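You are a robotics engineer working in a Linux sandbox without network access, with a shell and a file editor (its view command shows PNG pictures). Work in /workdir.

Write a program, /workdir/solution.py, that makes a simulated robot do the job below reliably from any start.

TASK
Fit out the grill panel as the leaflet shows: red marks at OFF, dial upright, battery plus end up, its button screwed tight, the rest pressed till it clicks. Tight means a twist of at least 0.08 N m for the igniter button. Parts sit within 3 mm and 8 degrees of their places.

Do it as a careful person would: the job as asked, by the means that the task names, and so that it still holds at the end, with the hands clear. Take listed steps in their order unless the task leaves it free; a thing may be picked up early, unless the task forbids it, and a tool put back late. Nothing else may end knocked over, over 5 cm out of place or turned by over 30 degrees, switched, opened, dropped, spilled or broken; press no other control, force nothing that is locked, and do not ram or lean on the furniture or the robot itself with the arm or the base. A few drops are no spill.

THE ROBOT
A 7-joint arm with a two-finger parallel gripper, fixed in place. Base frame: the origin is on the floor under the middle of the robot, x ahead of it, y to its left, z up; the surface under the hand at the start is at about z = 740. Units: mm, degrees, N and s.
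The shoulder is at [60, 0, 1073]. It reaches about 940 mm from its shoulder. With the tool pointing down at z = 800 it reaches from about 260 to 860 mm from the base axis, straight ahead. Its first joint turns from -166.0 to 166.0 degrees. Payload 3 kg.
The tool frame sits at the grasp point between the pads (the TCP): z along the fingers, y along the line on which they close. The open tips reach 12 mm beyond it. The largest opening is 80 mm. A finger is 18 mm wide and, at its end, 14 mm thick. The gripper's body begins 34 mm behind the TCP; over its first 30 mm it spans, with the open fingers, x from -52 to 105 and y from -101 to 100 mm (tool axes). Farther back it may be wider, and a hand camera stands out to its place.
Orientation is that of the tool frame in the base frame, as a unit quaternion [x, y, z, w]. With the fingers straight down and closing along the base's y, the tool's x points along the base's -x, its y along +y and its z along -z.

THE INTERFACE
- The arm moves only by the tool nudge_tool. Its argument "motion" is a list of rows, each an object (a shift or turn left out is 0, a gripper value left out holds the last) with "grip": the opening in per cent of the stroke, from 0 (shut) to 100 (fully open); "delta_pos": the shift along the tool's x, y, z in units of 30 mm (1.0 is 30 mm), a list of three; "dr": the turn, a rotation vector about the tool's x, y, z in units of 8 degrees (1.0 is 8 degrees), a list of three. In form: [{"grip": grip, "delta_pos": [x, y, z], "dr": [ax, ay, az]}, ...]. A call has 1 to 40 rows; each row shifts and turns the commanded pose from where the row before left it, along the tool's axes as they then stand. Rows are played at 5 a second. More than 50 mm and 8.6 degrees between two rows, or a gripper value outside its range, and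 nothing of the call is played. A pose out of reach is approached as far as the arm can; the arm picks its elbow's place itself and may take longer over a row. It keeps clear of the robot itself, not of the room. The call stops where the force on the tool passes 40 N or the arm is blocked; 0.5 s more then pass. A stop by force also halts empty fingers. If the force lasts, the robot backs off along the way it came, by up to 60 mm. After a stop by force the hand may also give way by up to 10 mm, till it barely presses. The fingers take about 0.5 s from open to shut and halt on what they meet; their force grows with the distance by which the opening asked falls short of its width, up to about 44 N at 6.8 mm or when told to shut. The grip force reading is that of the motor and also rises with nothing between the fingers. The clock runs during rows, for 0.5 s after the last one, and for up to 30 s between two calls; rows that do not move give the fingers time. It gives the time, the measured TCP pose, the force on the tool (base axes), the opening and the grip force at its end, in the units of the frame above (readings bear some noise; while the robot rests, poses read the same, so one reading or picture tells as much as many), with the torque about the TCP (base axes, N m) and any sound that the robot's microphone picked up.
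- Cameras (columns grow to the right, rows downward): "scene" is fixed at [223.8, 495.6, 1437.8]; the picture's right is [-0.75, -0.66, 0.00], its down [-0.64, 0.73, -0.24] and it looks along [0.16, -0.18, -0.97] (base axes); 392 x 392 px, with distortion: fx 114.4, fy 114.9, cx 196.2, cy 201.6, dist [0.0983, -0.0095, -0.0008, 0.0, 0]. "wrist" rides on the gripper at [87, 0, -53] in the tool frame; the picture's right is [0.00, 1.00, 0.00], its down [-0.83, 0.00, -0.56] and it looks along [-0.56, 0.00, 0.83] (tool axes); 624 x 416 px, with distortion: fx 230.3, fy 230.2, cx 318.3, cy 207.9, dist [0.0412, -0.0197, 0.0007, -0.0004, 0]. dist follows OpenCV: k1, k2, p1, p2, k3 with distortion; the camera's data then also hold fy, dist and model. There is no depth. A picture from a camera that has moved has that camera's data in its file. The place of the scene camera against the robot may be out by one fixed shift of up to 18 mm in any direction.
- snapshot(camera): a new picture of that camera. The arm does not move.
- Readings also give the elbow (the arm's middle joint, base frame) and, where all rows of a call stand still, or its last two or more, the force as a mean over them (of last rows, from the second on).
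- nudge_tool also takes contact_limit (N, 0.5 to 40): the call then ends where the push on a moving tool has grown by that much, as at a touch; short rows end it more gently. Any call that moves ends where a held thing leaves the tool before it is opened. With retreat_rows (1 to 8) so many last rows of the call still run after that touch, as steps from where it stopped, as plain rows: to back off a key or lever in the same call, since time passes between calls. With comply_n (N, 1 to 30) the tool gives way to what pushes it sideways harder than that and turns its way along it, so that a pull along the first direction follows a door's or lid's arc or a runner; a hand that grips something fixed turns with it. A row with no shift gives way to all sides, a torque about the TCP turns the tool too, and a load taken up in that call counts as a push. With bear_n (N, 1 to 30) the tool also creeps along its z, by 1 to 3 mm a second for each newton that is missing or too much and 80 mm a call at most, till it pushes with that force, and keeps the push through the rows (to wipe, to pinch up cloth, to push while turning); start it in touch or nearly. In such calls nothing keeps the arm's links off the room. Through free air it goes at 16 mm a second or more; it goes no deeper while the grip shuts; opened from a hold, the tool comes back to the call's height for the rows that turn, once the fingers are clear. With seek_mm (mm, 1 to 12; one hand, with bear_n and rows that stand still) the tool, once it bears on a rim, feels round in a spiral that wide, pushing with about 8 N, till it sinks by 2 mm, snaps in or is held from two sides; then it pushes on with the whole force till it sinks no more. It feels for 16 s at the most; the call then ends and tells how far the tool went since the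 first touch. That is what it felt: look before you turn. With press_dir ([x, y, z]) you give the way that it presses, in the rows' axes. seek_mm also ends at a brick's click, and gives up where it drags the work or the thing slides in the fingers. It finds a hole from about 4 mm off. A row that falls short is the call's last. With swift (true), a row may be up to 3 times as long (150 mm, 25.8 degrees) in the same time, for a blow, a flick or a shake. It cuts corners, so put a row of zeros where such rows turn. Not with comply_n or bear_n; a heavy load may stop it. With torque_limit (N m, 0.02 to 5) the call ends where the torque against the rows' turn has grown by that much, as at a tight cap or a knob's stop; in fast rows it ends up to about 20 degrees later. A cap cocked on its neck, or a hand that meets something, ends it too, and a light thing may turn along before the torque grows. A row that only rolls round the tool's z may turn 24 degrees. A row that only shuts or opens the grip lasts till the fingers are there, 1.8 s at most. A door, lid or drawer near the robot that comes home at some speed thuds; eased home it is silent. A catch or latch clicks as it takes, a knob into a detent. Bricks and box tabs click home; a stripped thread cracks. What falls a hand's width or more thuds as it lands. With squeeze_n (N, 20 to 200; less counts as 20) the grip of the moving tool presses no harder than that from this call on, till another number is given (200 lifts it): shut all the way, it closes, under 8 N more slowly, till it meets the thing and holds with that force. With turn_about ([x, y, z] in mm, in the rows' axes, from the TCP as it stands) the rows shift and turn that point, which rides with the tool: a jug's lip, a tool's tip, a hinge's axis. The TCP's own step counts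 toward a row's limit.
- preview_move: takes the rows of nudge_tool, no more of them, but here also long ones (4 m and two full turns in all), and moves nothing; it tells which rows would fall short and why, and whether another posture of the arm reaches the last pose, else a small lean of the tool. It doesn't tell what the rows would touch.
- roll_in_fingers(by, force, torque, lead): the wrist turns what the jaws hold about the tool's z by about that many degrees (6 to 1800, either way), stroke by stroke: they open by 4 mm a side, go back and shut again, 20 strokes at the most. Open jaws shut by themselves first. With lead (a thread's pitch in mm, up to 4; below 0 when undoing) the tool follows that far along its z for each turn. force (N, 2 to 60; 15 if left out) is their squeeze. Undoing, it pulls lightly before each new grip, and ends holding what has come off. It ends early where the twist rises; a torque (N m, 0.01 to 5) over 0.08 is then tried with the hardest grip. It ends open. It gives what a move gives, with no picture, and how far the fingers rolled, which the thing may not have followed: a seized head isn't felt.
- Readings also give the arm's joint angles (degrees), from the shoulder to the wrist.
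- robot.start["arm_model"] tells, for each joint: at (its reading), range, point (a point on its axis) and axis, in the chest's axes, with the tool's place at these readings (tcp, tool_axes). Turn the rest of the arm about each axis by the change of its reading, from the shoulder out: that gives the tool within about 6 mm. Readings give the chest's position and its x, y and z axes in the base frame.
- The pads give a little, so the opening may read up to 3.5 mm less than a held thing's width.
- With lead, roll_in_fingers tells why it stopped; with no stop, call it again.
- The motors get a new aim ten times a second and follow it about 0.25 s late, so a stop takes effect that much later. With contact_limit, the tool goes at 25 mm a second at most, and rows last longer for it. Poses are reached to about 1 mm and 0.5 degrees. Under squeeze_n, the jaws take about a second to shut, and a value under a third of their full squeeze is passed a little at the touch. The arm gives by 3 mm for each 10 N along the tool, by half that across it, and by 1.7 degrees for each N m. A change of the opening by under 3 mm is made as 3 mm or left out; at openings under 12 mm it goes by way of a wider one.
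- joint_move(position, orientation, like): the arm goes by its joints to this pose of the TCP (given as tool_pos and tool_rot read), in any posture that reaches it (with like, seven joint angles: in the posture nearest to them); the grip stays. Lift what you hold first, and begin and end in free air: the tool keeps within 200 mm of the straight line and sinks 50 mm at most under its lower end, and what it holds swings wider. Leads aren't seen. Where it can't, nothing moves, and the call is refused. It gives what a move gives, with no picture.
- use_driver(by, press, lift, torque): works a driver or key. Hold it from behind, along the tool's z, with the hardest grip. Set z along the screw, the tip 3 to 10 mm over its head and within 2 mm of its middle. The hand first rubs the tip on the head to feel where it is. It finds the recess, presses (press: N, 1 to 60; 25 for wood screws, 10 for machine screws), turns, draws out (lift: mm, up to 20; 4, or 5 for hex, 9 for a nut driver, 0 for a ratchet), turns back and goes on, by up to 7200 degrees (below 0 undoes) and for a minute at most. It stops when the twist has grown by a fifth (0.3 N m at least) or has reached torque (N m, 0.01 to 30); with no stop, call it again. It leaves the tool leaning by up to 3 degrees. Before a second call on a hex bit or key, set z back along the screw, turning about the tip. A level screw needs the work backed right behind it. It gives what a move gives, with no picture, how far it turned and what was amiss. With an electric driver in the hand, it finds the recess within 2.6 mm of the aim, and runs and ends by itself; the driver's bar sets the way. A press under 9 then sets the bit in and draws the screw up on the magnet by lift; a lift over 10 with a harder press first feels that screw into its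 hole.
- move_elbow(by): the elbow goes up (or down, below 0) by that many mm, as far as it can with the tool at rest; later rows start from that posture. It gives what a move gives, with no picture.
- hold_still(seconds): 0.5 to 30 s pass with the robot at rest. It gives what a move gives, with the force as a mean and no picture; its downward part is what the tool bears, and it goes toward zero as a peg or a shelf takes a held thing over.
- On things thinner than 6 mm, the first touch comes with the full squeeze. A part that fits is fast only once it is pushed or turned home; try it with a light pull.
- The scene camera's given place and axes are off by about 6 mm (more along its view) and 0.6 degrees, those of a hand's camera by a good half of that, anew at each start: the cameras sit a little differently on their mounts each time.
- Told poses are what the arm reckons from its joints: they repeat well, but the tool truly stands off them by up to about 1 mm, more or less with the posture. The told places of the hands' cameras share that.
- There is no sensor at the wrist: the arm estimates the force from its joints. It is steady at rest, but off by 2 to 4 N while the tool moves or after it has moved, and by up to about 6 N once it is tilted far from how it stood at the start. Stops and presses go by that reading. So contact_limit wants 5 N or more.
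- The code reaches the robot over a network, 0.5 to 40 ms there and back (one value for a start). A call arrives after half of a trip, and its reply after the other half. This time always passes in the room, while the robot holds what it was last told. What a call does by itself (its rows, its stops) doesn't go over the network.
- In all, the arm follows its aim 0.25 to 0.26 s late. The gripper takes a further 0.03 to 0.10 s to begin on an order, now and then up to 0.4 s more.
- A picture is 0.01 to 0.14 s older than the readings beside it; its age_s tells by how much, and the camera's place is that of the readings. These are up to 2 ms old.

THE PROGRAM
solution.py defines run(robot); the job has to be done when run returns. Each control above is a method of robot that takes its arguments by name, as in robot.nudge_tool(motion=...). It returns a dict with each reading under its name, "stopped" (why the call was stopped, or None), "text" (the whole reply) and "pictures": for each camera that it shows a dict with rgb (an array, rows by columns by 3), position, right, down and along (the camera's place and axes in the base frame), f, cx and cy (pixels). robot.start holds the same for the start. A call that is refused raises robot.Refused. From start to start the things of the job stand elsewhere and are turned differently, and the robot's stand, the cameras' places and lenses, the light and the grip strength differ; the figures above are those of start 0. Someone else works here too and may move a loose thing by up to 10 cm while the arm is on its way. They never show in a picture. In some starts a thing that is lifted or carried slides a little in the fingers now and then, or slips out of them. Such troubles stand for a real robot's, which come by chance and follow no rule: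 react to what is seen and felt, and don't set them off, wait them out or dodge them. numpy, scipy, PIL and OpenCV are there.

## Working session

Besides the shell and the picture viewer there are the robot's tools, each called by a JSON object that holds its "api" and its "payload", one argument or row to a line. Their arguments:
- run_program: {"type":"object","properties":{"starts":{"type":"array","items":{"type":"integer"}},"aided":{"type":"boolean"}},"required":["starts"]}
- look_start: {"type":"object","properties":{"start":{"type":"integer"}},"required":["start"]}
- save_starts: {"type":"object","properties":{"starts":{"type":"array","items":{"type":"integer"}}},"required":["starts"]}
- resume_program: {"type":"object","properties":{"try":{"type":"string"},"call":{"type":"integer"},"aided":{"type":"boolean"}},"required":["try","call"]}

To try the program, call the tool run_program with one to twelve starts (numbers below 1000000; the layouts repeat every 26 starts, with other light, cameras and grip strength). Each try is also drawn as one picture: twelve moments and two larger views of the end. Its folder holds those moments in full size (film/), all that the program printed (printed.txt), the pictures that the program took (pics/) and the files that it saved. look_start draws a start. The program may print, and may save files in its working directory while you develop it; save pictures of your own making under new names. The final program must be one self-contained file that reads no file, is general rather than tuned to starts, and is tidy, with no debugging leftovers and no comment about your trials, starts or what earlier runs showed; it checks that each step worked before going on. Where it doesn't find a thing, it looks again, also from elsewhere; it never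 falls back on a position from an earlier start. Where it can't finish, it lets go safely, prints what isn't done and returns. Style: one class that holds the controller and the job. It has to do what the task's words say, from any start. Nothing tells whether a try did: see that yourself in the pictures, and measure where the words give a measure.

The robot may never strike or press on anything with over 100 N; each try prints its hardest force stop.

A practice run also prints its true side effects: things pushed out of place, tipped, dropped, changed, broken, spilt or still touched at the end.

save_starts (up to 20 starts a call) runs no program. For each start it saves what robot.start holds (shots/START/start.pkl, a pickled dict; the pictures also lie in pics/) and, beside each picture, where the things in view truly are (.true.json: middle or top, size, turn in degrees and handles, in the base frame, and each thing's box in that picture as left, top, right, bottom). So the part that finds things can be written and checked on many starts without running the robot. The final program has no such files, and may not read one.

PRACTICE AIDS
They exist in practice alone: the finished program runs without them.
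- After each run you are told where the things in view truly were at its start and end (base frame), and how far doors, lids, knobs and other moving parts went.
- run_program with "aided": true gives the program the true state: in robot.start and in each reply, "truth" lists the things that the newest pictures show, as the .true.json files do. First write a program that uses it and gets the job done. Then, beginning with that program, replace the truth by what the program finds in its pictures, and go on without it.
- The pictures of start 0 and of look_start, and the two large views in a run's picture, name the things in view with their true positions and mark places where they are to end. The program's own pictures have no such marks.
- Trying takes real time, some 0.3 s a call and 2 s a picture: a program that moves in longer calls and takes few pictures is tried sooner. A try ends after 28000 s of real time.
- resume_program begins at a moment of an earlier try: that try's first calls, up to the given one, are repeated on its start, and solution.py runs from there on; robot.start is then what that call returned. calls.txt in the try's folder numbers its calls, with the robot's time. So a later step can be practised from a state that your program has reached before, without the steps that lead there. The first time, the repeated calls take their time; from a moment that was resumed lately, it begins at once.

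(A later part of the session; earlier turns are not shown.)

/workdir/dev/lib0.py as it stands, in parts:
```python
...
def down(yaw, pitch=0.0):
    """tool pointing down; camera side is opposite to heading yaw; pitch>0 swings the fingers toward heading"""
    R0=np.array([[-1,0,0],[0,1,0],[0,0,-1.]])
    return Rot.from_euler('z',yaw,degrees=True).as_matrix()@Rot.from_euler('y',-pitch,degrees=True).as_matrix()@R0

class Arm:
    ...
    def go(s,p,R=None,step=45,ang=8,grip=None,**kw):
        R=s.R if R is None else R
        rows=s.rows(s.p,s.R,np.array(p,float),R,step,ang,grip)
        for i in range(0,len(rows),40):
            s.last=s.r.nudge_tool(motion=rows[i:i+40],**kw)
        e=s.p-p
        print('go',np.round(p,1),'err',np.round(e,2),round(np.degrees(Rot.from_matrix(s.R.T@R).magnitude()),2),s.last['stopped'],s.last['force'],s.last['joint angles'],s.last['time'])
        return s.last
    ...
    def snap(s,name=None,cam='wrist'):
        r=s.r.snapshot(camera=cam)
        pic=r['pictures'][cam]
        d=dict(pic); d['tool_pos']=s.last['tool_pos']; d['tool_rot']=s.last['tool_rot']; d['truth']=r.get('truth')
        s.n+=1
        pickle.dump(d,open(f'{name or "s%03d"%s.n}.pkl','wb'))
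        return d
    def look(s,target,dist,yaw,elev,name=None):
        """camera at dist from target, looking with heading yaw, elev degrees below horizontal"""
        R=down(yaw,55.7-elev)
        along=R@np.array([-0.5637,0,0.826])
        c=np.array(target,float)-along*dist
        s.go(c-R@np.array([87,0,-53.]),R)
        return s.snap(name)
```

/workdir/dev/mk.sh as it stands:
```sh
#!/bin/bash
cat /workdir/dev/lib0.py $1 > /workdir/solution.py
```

```bash
cd /workdir/runs/004_start23; ls -R . | head -60; cat printed.txt | cut -c1-400; cat calls.txt | cut -c1-200
```

```text
.:
calls.txt
film
film.png
pics
printed.txt
s001.pkl
s002.pkl
s003.pkl
s004.pkl
s005.pkl
s006.pkl
s007.pkl
s008.pkl
s009.pkl
s010.pkl
solution.py

./film:
00_0s.png
01_0s.png
02_6s.png
03_6s.png
04_6s.png
05_12s.png
06_12s.png
07_16s.png
08_16s.png
09_16s.png
10_16s.png
11_16s.png

./pics:
000_scene.json
000_scene.png
000_wrist.json
000_wrist.png
002_wrist.json
002_wrist.png
004_wrist.json
004_wrist.png
006_wrist.json
006_wrist.png
009_wrist.json
009_wrist.png
011_wrist.json
011_wrist.png
013_wrist.json
013_wrist.png
017_wrist.json
017_wrist.png
019_wrist.json
019_wrist.png
021_wrist.json
021_wrist.png
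022_scene.json
022_scene.png
[{'name': 'knob bezel', 'centre': [532.0, 249.0, 747.0], 'size': [55.0, 55.0, 15.0], 'yaw': -126.0, 'tilt': 0, 'foot_top_z': [740.0, 755.0]}, {'name': 'knob bezel', 'centre': [402.0, 21.0, 747.0], 'size': [55.0, 55.0, 15.0], 'yaw': 177.0, 'tilt': 0, 'foot_top_z': [740.0, 755.0]}, {'name': 'knob bezel', 'centre': [658.0, 161.0, 747.0], 'size': [55.0, 55.0, 15.0], 'yaw': -144.0, 'tilt': 0, 'foot_top
go [ 450  -70 1074] err [-1.  -0.4 -0.3] 0.16 None [-1.0, 1.3, -2.2] [11.0, -28.6, -19.7, 145.3, -10.5, 62.2, -1.4] 1.3
time: 1.3
tool_pos: [449.0, -70.4, 1073.7]
tool_rot: [0.001, 1.0, 0.0, 0.001]
force: [-1.0, 1.3, -2.2]
ft_torque: [-0.09, -0.13, 0.17]
grip_width: 80.1
grip_force: 0.2
joint angles: [11.0, -28.6, -19.7, 145.3, -10.5, 62.2, -1.4]
elbow: [-15.9, -43.1, 1388.1]
joints allow a turn about the tool's z of: [130.0, -250.0]
chest position: [-0.2, -0.1, 1073.1]
chest axes: [[1.0, 0.0, 0.0], [0.0, 1.0, 0.0], [0.0, 0.0, 1.0]] dict_keys(['stopped', 'text', 'time', 'tool_pos', 'tool_rot', 'force', 'ft_torque', 'grip_width', 'grip_force', 'joint angles', 'elbow', "joints allow a turn about the tool's z of", 'chest position', 'chest axes', 'truth', 'pictures'])
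go [ 675.3  -70.  1057.6] err [0.45 1.3  0.71] 0.25 None [-1.4, 1.5, -1.8] [14.7, 6.4, -21.9, 117.8, 6.3, 41.0, -10.9] 3.0
go [ 802.6   30.  1024.4] err [-0.15 -0.5  -0.39] 0.3 None [-2.8, 0.7, 2.1] [18.6, 28.5, -18.9, 94.0, 12.2, 38.9, -4.5] 4.4
go [ 802.6 -170.  1024.4] err [ 1.75  0.6  -0.79] 0.79 None [-3.2, 2.2, -0.8] [-0.6, 32.1, -16.0, 87.4, 20.2, 42.5, -25.8] 5.9
go [ 753.9 -170.   935.5] err [-0.38 -0.6   1.23] 0.42 None [-1.6, 1.4, 0.3] [0.6, 33.2, -17.0, 96.0, 17.0, 42.3, -24.6] 7.1
go [753.9  30.  935.5] err [ 1.42  0.2  -1.37] 0.37 None [-3.4, -0.8, 0.3] [18.6, 30.5, -17.9, 101.2, 12.8, 39.6, -4.9] 8.6
go [ 500  -70 1000] err [-0.6 -0.3 -0.3] 0.38 None [-1.0, 2.0, -1.4] [15.3, -13.4, -24.3, 143.7, -7.4, 48.5, -3.6] 10.5
go [ 621.9  -70.  1017.2] err [-0.14 -0.5   0.9 ] 0.3 None [-2.4, 1.5, 0.9] [13.8, 31.0, -25.3, 83.9, 5.9, 101.9, -12.8] 12.1
go [ 602.7 -170.   892.9] err [ 0.59  0.1  -0.45] 0.22 None [-2.7, 0.6, -1.4] [7.6, 32.4, -26.2, 101.6, 6.8, 72.7, -21.3] 13.4
go [602.7  30.  892.9] err [-0.21 -0.9  -0.55] 0.17 None [-3.3, 2.2, -0.7] [21.5, 27.5, -20.7, 107.2, 10.3, 71.7, -4.3] 15.7
[{'name': 'knob bezel', 'centre': [532.0, 249.0, 747.0], 'size': [55.0, 55.0, 15.0], 'yaw': -126.0, 'tilt': 0, 'foot_top_z': [740.0, 755.0]}, {'name': 'knob bezel', 'centre': [402.0, 21.0, 747.0], 'size': [55.0, 55.0, 15.0], 'yaw': 177.0, 'tilt': 0, 'foot_top_z': [740.0, 755.0]}, {'name': 'knob bezel', 'centre': [658.0, 161.0, 747.0], 'size': [55.0, 55.0, 15.0], 'yaw': -144.0, 'tilt': 0, 'foot_top
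1 1.3 s nudge_tool
2 1.3 s snapshot
3 3.0 s nudge_tool
4 3.0 s snapshot
5 4.4 s nudge_tool
6 4.4 s snapshot
7 5.9 s nudge_tool
8 5.9 s snapshot
9 7.1 s nudge_tool
10 7.1 s snapshot
11 8.6 s nudge_tool
12 8.6 s snapshot
13 10.5 s nudge_tool
14 12.1 s nudge_tool
15 12.1 s snapshot
16 13.4 s nudge_tool
17 13.4 s snapshot
18 15.7 s nudge_tool
19 15.7 s snapshot
20 15.7 s snapshot
```

View /workdir/runs/004_start23/film.png

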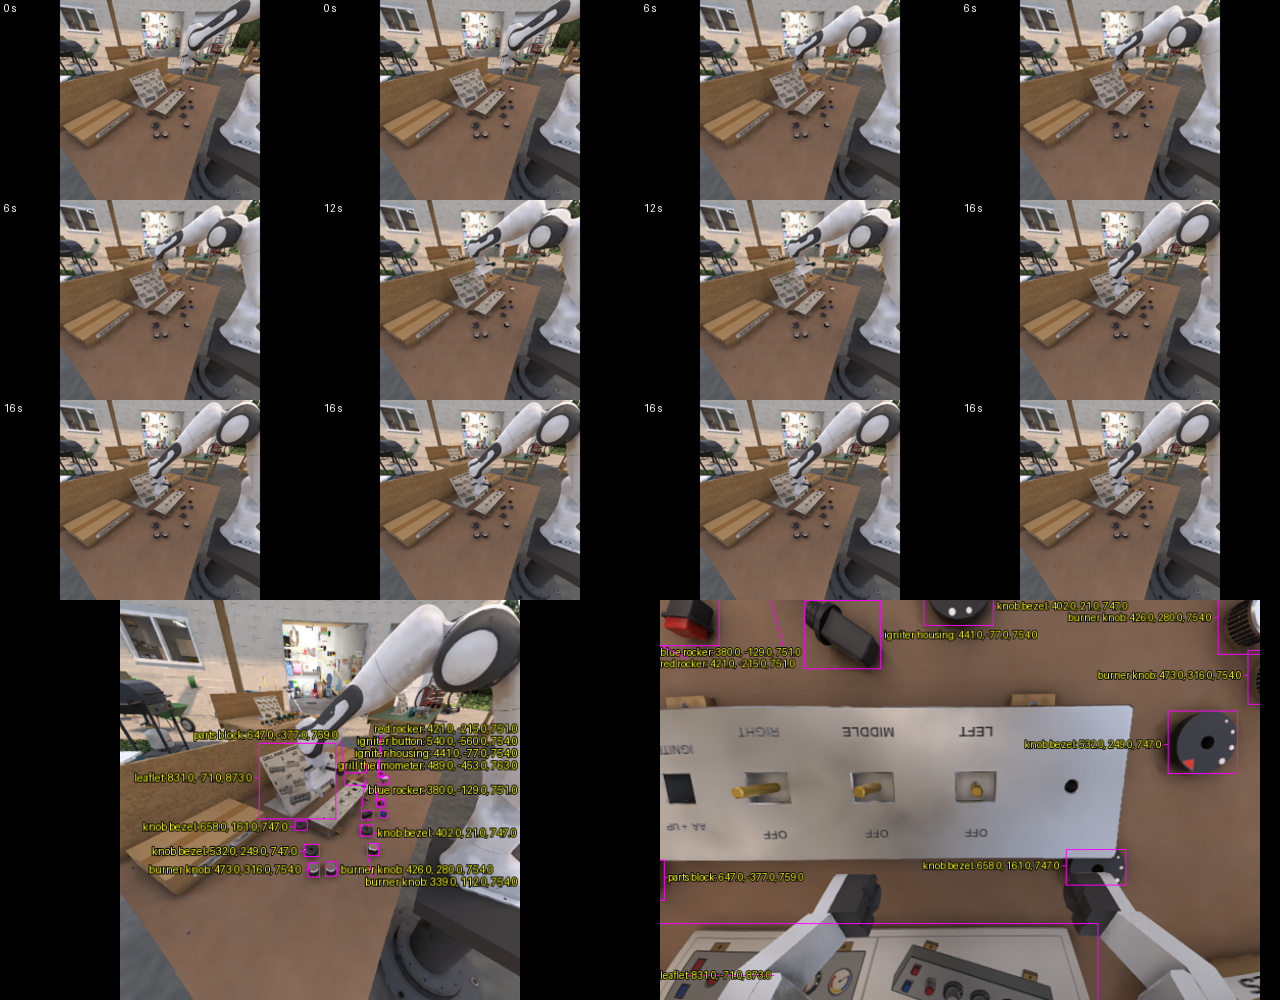

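```bash
cd /workdir; cat > dev/view.py <<'EOF'
import sys
from PIL import Image
# view.py out cols scale rot files...
out,cols,sc,rot=sys.argv[1],int(sys.argv[2]),float(sys.argv[3]),int(sys.argv[4])
ims=[]
for f in sys.argv[5:]:
    crop=None
    if '@' in f: f,c=f.split('@'); crop=tuple(map(int,c.split(',')))
    if f.endswith('.pkl'):
        import pickle; im=Image.fromarray(pickle.load(open(f,'rb'))['rgb'])
    else: im=Image.open(f).convert('RGB')
    if crop: im=im.crop(crop)
    im=im.rotate(rot,expand=True)
    ims.append(im.resize((int(im.width*sc),int(im.height*sc)),Image.BICUBIC))
w=max(i.width for i in ims);h=max(i.height for i in ims)
W=Image.new('RGB',(w*cols,h*((len(ims)+cols-1)//cols)))
for k,i in enumerate(ims): W.paste(i,((k%cols)*w,(k//cols)*h))
W.save(out)
EOF
R=runs/004_start23
python3 dev/view.py /tmp/a.png 1 2.5 180 $R/s002.pkl
python3 dev/view.py /tmp/b.png 2 1.5 180 $R/s003.pkl $R/s004.pkl $R/s006.pkl $R/s005.pkl
python3 dev/view.py /tmp/c.png 2 1.5 180 $R/s001.pkl $R/s007.pkl $R/s009.pkl $R/s008.pkl
```

```text
(no output)
```

View /tmp/a.png

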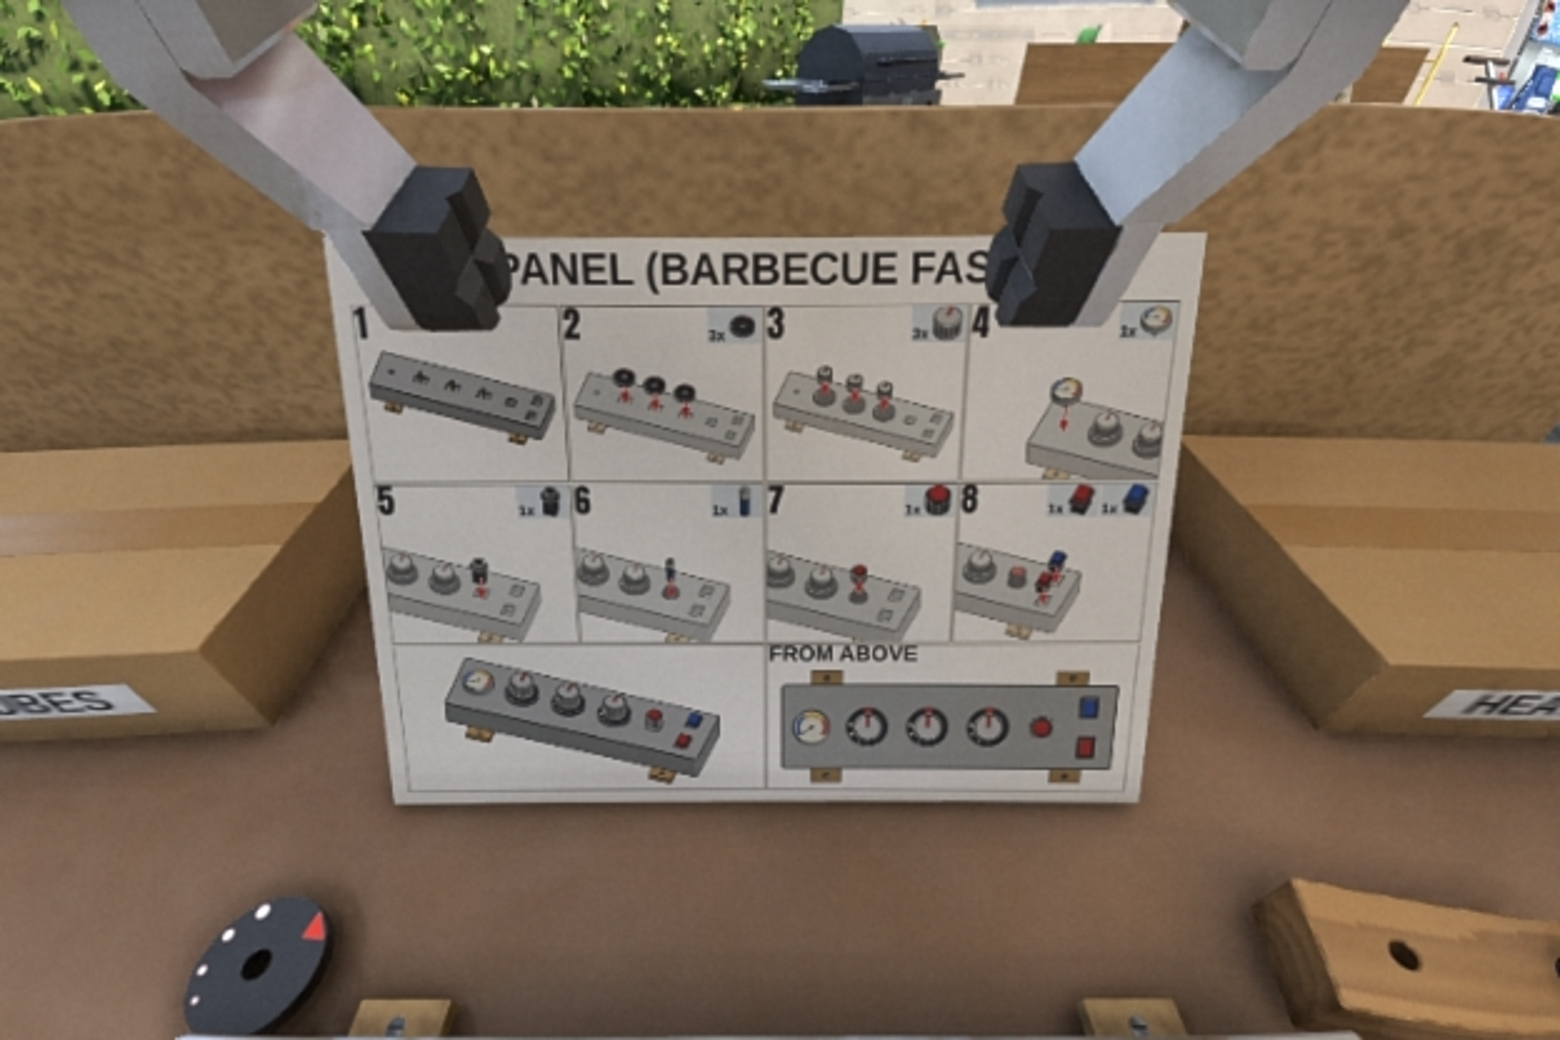

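View /tmp/b.png

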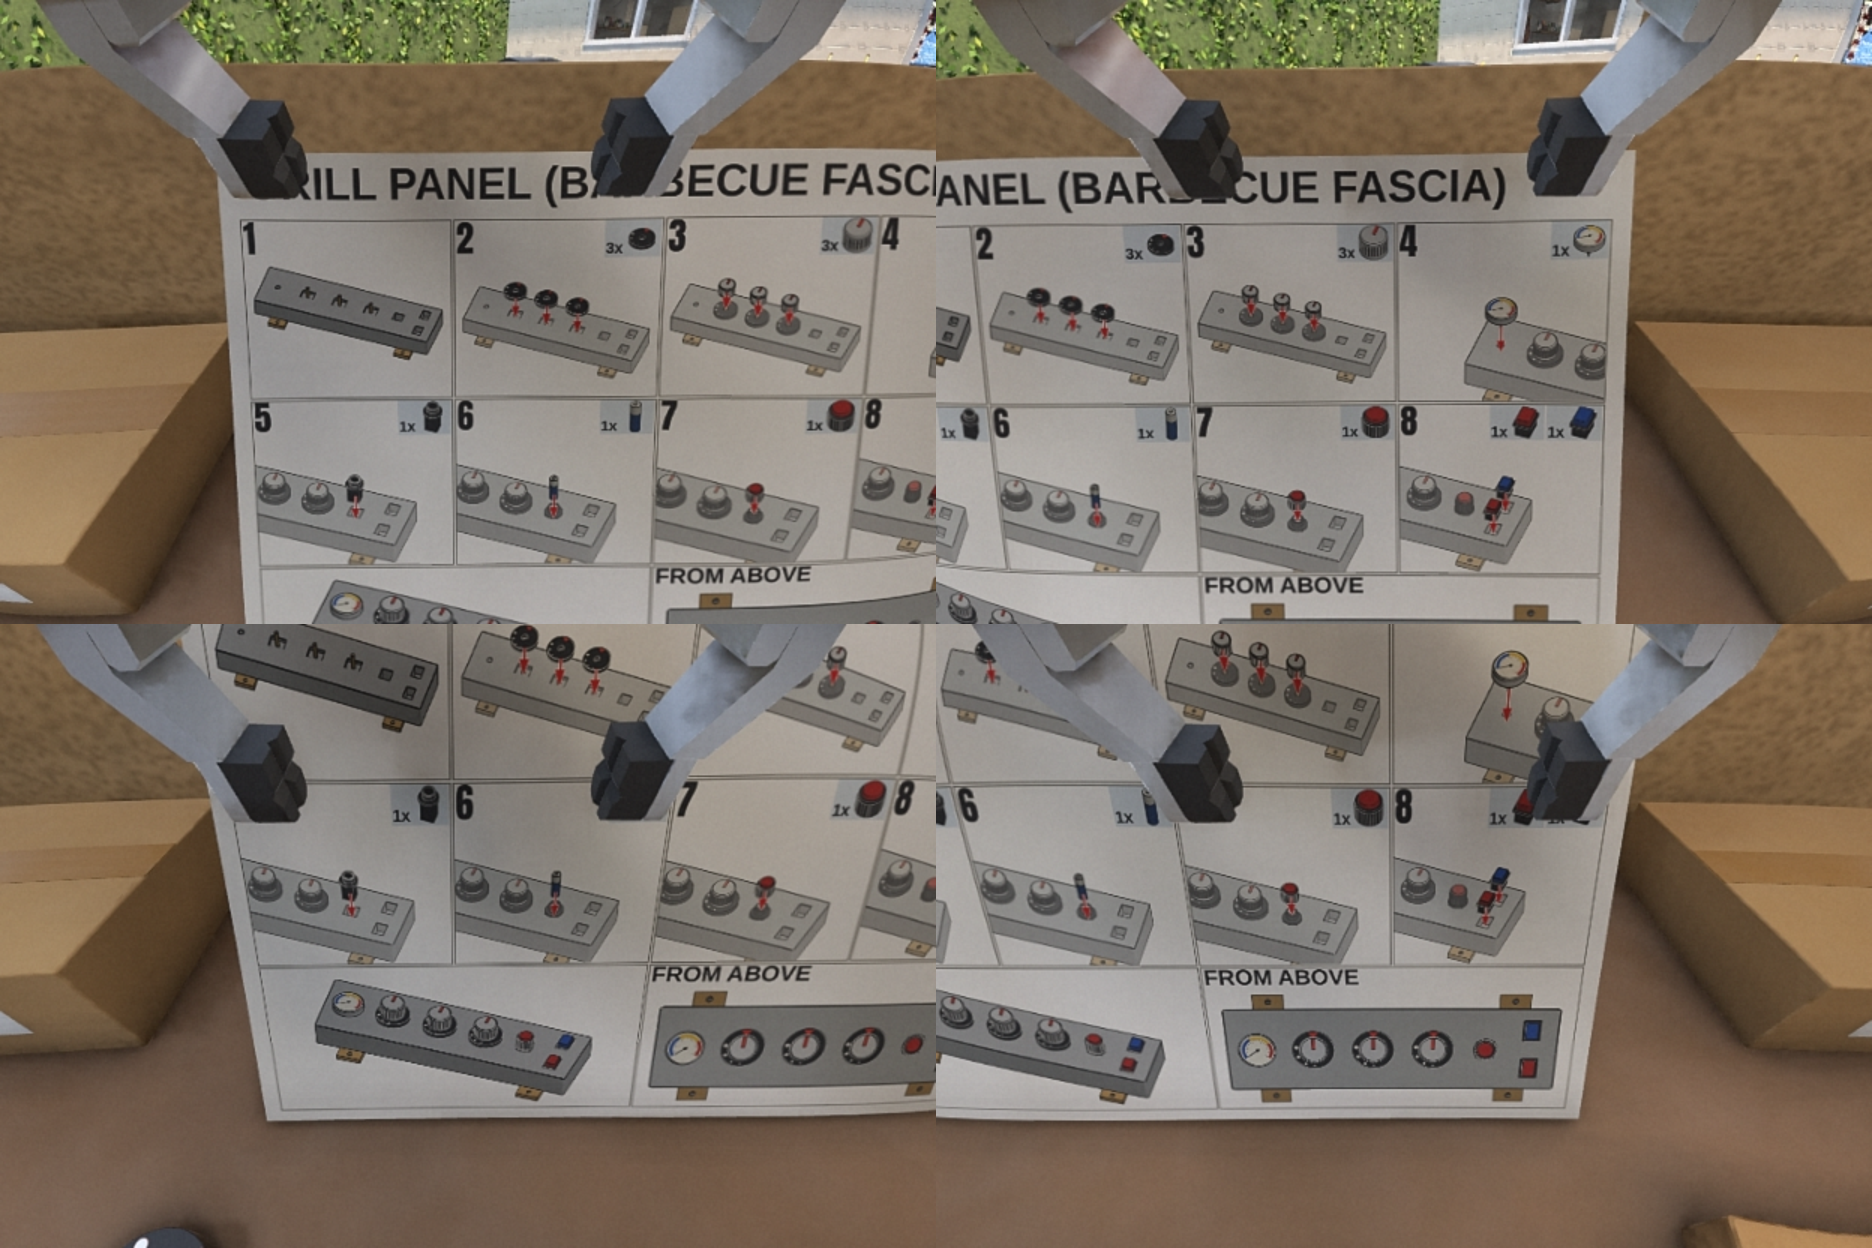

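View /tmp/c.png

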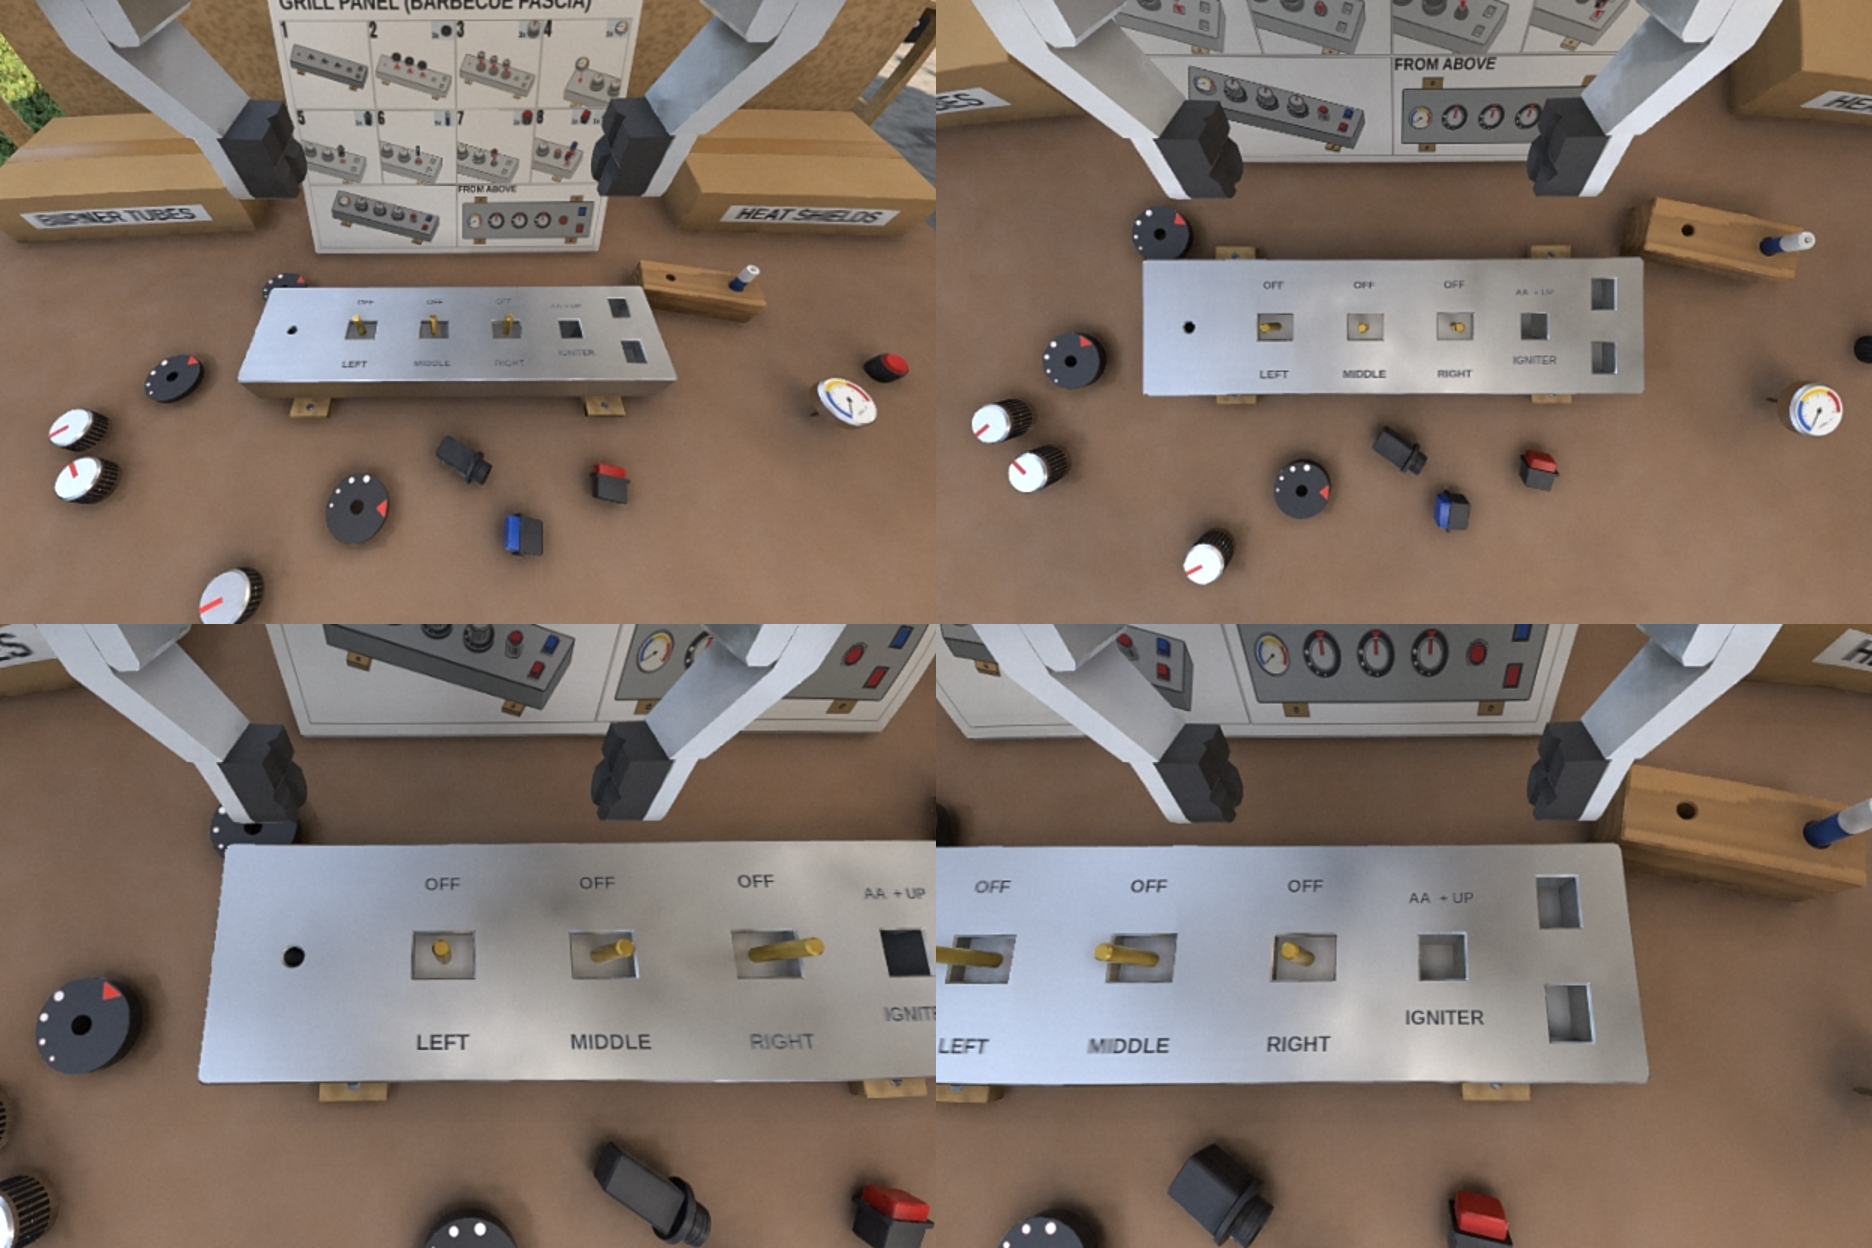

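```bash
cd /workdir; cat > dev/e2.py <<'EOF'
def run(robot):
    a=Arm(robot)
    a.go([450,-70,1000],down(0))
    # leaflet detail
    a.look([775,-180,790],125,0,60,'leaf1')
    a.go([600,-70,950],down(0))
    a.look([585,20,820],110,0,55,'stem1')
    a.look([585,20,820],130,0,80,'stem2')
    a.go([500,-70,950],down(0))
    for nm,c in [('hous',[441,-77,754]),('blue',[380,-129,751]),('red',[421,-215,751]),('bez',[402,21,747]),('knob',[339,112,754]),('therm',[489,-453,770]),('butt',[540,-560,754]),('batt',[639,-416,800])]:
        base=np.degrees(np.arctan2(c[1],c[0]))
        for k,(dy,el) in enumerate([(0,85),(-70,45),(0,45),(70,45)]):
            if nm in('hous','bez','red') and dy==0 and el==45: el=55
            a.go(a.p+[0,0,max(0,900-a.p[2])])
            R=down(base+dy,55.7-el)
            along=R@np.array([-0.5637,0,0.826])
            d=110 if el>80 else 135
            p=np.array(c)-along*d-R@np.array([87,0,-53.])
            if p[2]<c[2]+35: 
                p=p-along*( (c[2]+35-p[2])/-along[2])
            a.go([p[0],p[1],900],R)
            a.go(p,R,contact_limit=10) if False else a.go(p,R)
            a.snap(f'{nm}{k}')
EOF
dev/mk.sh dev/e2.py
```

```text
(no output)
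```

{"api": "run_program", "payload": {
  "starts": [23],
  "aided": true
}}

```text
start 23: the program ran to its end; ended at 151 s after 137 calls; force stops 1, the hardest at 59 N; side effects: none; picture: runs/005_start23/film.png
truly, at the start (base frame, mm): knob bezel middle [532.0, 249.0, 747.0], turned -126.0 degrees; knob bezel middle [402.0, 21.0, 747.0], turned 177.0 degrees; knob bezel middle [658.0, 161.0, 747.0], turned -144.0 degrees; igniter battery middle [639.0, -416.0, 785.0], turned -102.0 degrees; burner knob middle [426.0, 280.0, 754.0], turned -45.0 degrees; burner knob middle [339.0, 112.0, 754.0], turned 26.0 degrees; burner knob middle [473.0, 316.0, 754.0], turned 39.0 degrees; grill thermometer middle [489.0, -453.0, 763.0], turned -60.0 degrees; igniter housing middle [441.0, -77.0, 754.0], turned 58.0 degrees; igniter button middle [540.0, -560.0, 754.0], turned 91.0 degrees; blue rocker middle [380.0, -129.0, 751.0], turned -98.0 degrees; red rocker middle [421.0, -215.0, 751.0], turned 168.0 degrees; parts block middle [647.0, -377.0, 759.0], turned -102.0 degrees; leaflet middle [831.0, -71.0, 873.0], turned -90.0 degrees
truly, at the end (base frame, mm): knob bezel middle [532.0, 249.0, 747.0], turned -126.0 degrees; knob bezel middle [402.0, 21.0, 747.0], turned 177.0 degrees; knob bezel middle [658.0, 161.0, 747.0], turned -144.0 degrees; igniter battery middle [639.0, -416.0, 785.0], turned -102.0 degrees; burner knob middle [426.0, 280.0, 754.0], turned -45.0 degrees; burner knob middle [339.0, 112.0, 754.0], turned 26.0 degrees; burner knob middle [473.0, 316.0, 754.0], turned 39.0 degrees; grill thermometer middle [489.0, -453.0, 763.0], turned -60.0 degrees; igniter housing middle [441.0, -77.0, 754.0], turned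 58.0 degrees; igniter button middle [540.0, -560.0, 754.0], turned 91.0 degrees; blue rocker middle [338.0, -197.0, 751.0], turned -104.0 degrees; red rocker middle [421.0, -215.0, 751.0], turned 168.0 degrees; parts block middle [647.0, -377.0, 759.0], turned -102.0 degrees; heat shields carton middle [892.0, -591.0, 775.0], turned -93.0 degrees
8, 82.5, -11.7, 51.9, 75.7] 129.6
go [ 540.1 -559.9  813.5] err [-0.27 -0.04  0.08] 0.37 None [-3.7, 2.7, -2.0] [-47.3, 50.6, -0.6, 81.5, -13.9, 45.0, 78.0] 130.7
go [ 539.8 -559.9  900. ] err [ 0.3 -0.6 -1.2] 0.23 None [-2.2, 1.8, 0.4] [-46.9, 42.5, -0.8, 82.5, -12.4, 51.7, 76.0] 132.4
go [ 539.9 -559.9  900. ] err [-0.19 -0.11  0.3 ] 0.41 None [-2.3, 1.3, 0.0] [-64.8, 40.5, 18.3, 90.2, -16.1, 40.8, 5.4] 134.7
go [ 539.9 -559.9  813.5] err [-0.49  0.09  0.68] 0.23 None [-4.9, 0.3, -0.6] [-63.2, 49.3, 16.0, 88.4, -19.5, 34.4, 7.6] 135.6
go [ 539.4 -559.8  900. ] err [ 0.   0.1 -0.8] 0.16 None [-2.6, 1.1, 0.7] [-64.3, 40.7, 17.9, 89.7, -16.3, 41.5, 5.7] 136.7
go [ 539.9 -560.1  900. ] err [0.44 0.46 0.6 ] 0.28 None [-4.0, 1.3, -1.6] [-78.2, 49.4, 36.3, 81.0, -19.9, 54.8, -65.6] 139.0
go [ 539.9 -560.1  813.5] err [-0.56 -1.54  0.18] 0.38 None [-2.4, 0.4, 1.4] [-76.5, 57.8, 33.9, 79.1, -23.9, 49.0, -65.2] 140.0
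go [ 539.3 -561.6  900. ] err [ 0.1  1.8 -0.3] 0.11 None [-2.9, -0.3, -2.9] [-78.1, 49.6, 36.4, 80.5, -20.4, 55.5, -65.6] 140.9
go [ 671.7 -437.3  900. ] err [-43.05 -38.68  -0.1 ] 22.02 None [-2.6, 0.1, -1.6] [-43.7, 73.4, 18.8, 24.2, -19.9, 100.5, -21.6] 143.1
go [ 671.7 -437.3  835. ] err [-43.05 -36.58  62.4 ] 21.44 None [-3.6, -0.6, -0.9] [-42.7, 75.7, 18.7, 20.1, -20.4, 102.3, -21.4] 144.0
go [ 628.7 -473.9  900. ] err [0.1 0.  0.1] 0.0 None [-3.2, 0.7, -1.0] [-42.8, 75.4, 18.7, 20.3, -20.4, 102.4, -21.4] 144.7
go [ 639.  -415.9  900. ] err [ -8.73 -53.35   1.7 ] 82.98 None [-2.5, -0.2, -0.9] [-40.4, 82.3, 21.9, 7.1, -23.6, 106.1, -14.3] 146.4
go [ 639.  -415.9  859.5] err [ -7.63 -53.05  40.58] 81.7 None [-2.4, 1.3, -0.5] [-40.3, 82.8, 24.1, 6.4, -25.5, 106.1, -13.1] 147.1
go [ 631.4 -468.9  900.1] err [0.  0.  0.2] 0.11 None [-2.4, 1.2, -0.8] [-40.3, 82.8, 24.0, 6.3, -25.5, 106.1, -13.1] 147.8
go [ 638.9 -415.9  900. ] err [ -6.27 -52.78   0.4 ] 26.82 None [-2.5, 0.5, -1.2] [-40.9, 82.6, 30.3, 7.2, -31.6, 105.9, -12.6] 148.6
go [ 638.9 -415.9  859.5] err [ -5.37 -52.98  41.08] 26.12 None [-3.4, 1.5, -1.5] [-40.8, 83.2, 34.5, 6.1, -35.8, 105.9, -12.1] 149.3
go [ 633.5 -468.9  900.6] err [ 0.1  0.3 -0.3] 0.0 None [-3.1, 1.5, -1.6] [-40.7, 83.2, 34.4, 6.1, -35.7, 105.9, -12.1] 150.0
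go [ 638.9 -416.1  900. ] err [ -4.68 -52.41   0.4 ] 65.71 None [-3.9, 2.0, -0.6] [-41.0, 83.4, 38.4, 6.1, -39.5, 106.0, -12.8] 150.7
go [ 638.9 -416.1  859.5] err [ -3.38 -52.81  39.58] 64.81 None [-3.5, 1.1, -0.2] [-41.3, 83.4, 43.1, 6.8, -44.2, 105.7, -13.3] 151.4
```

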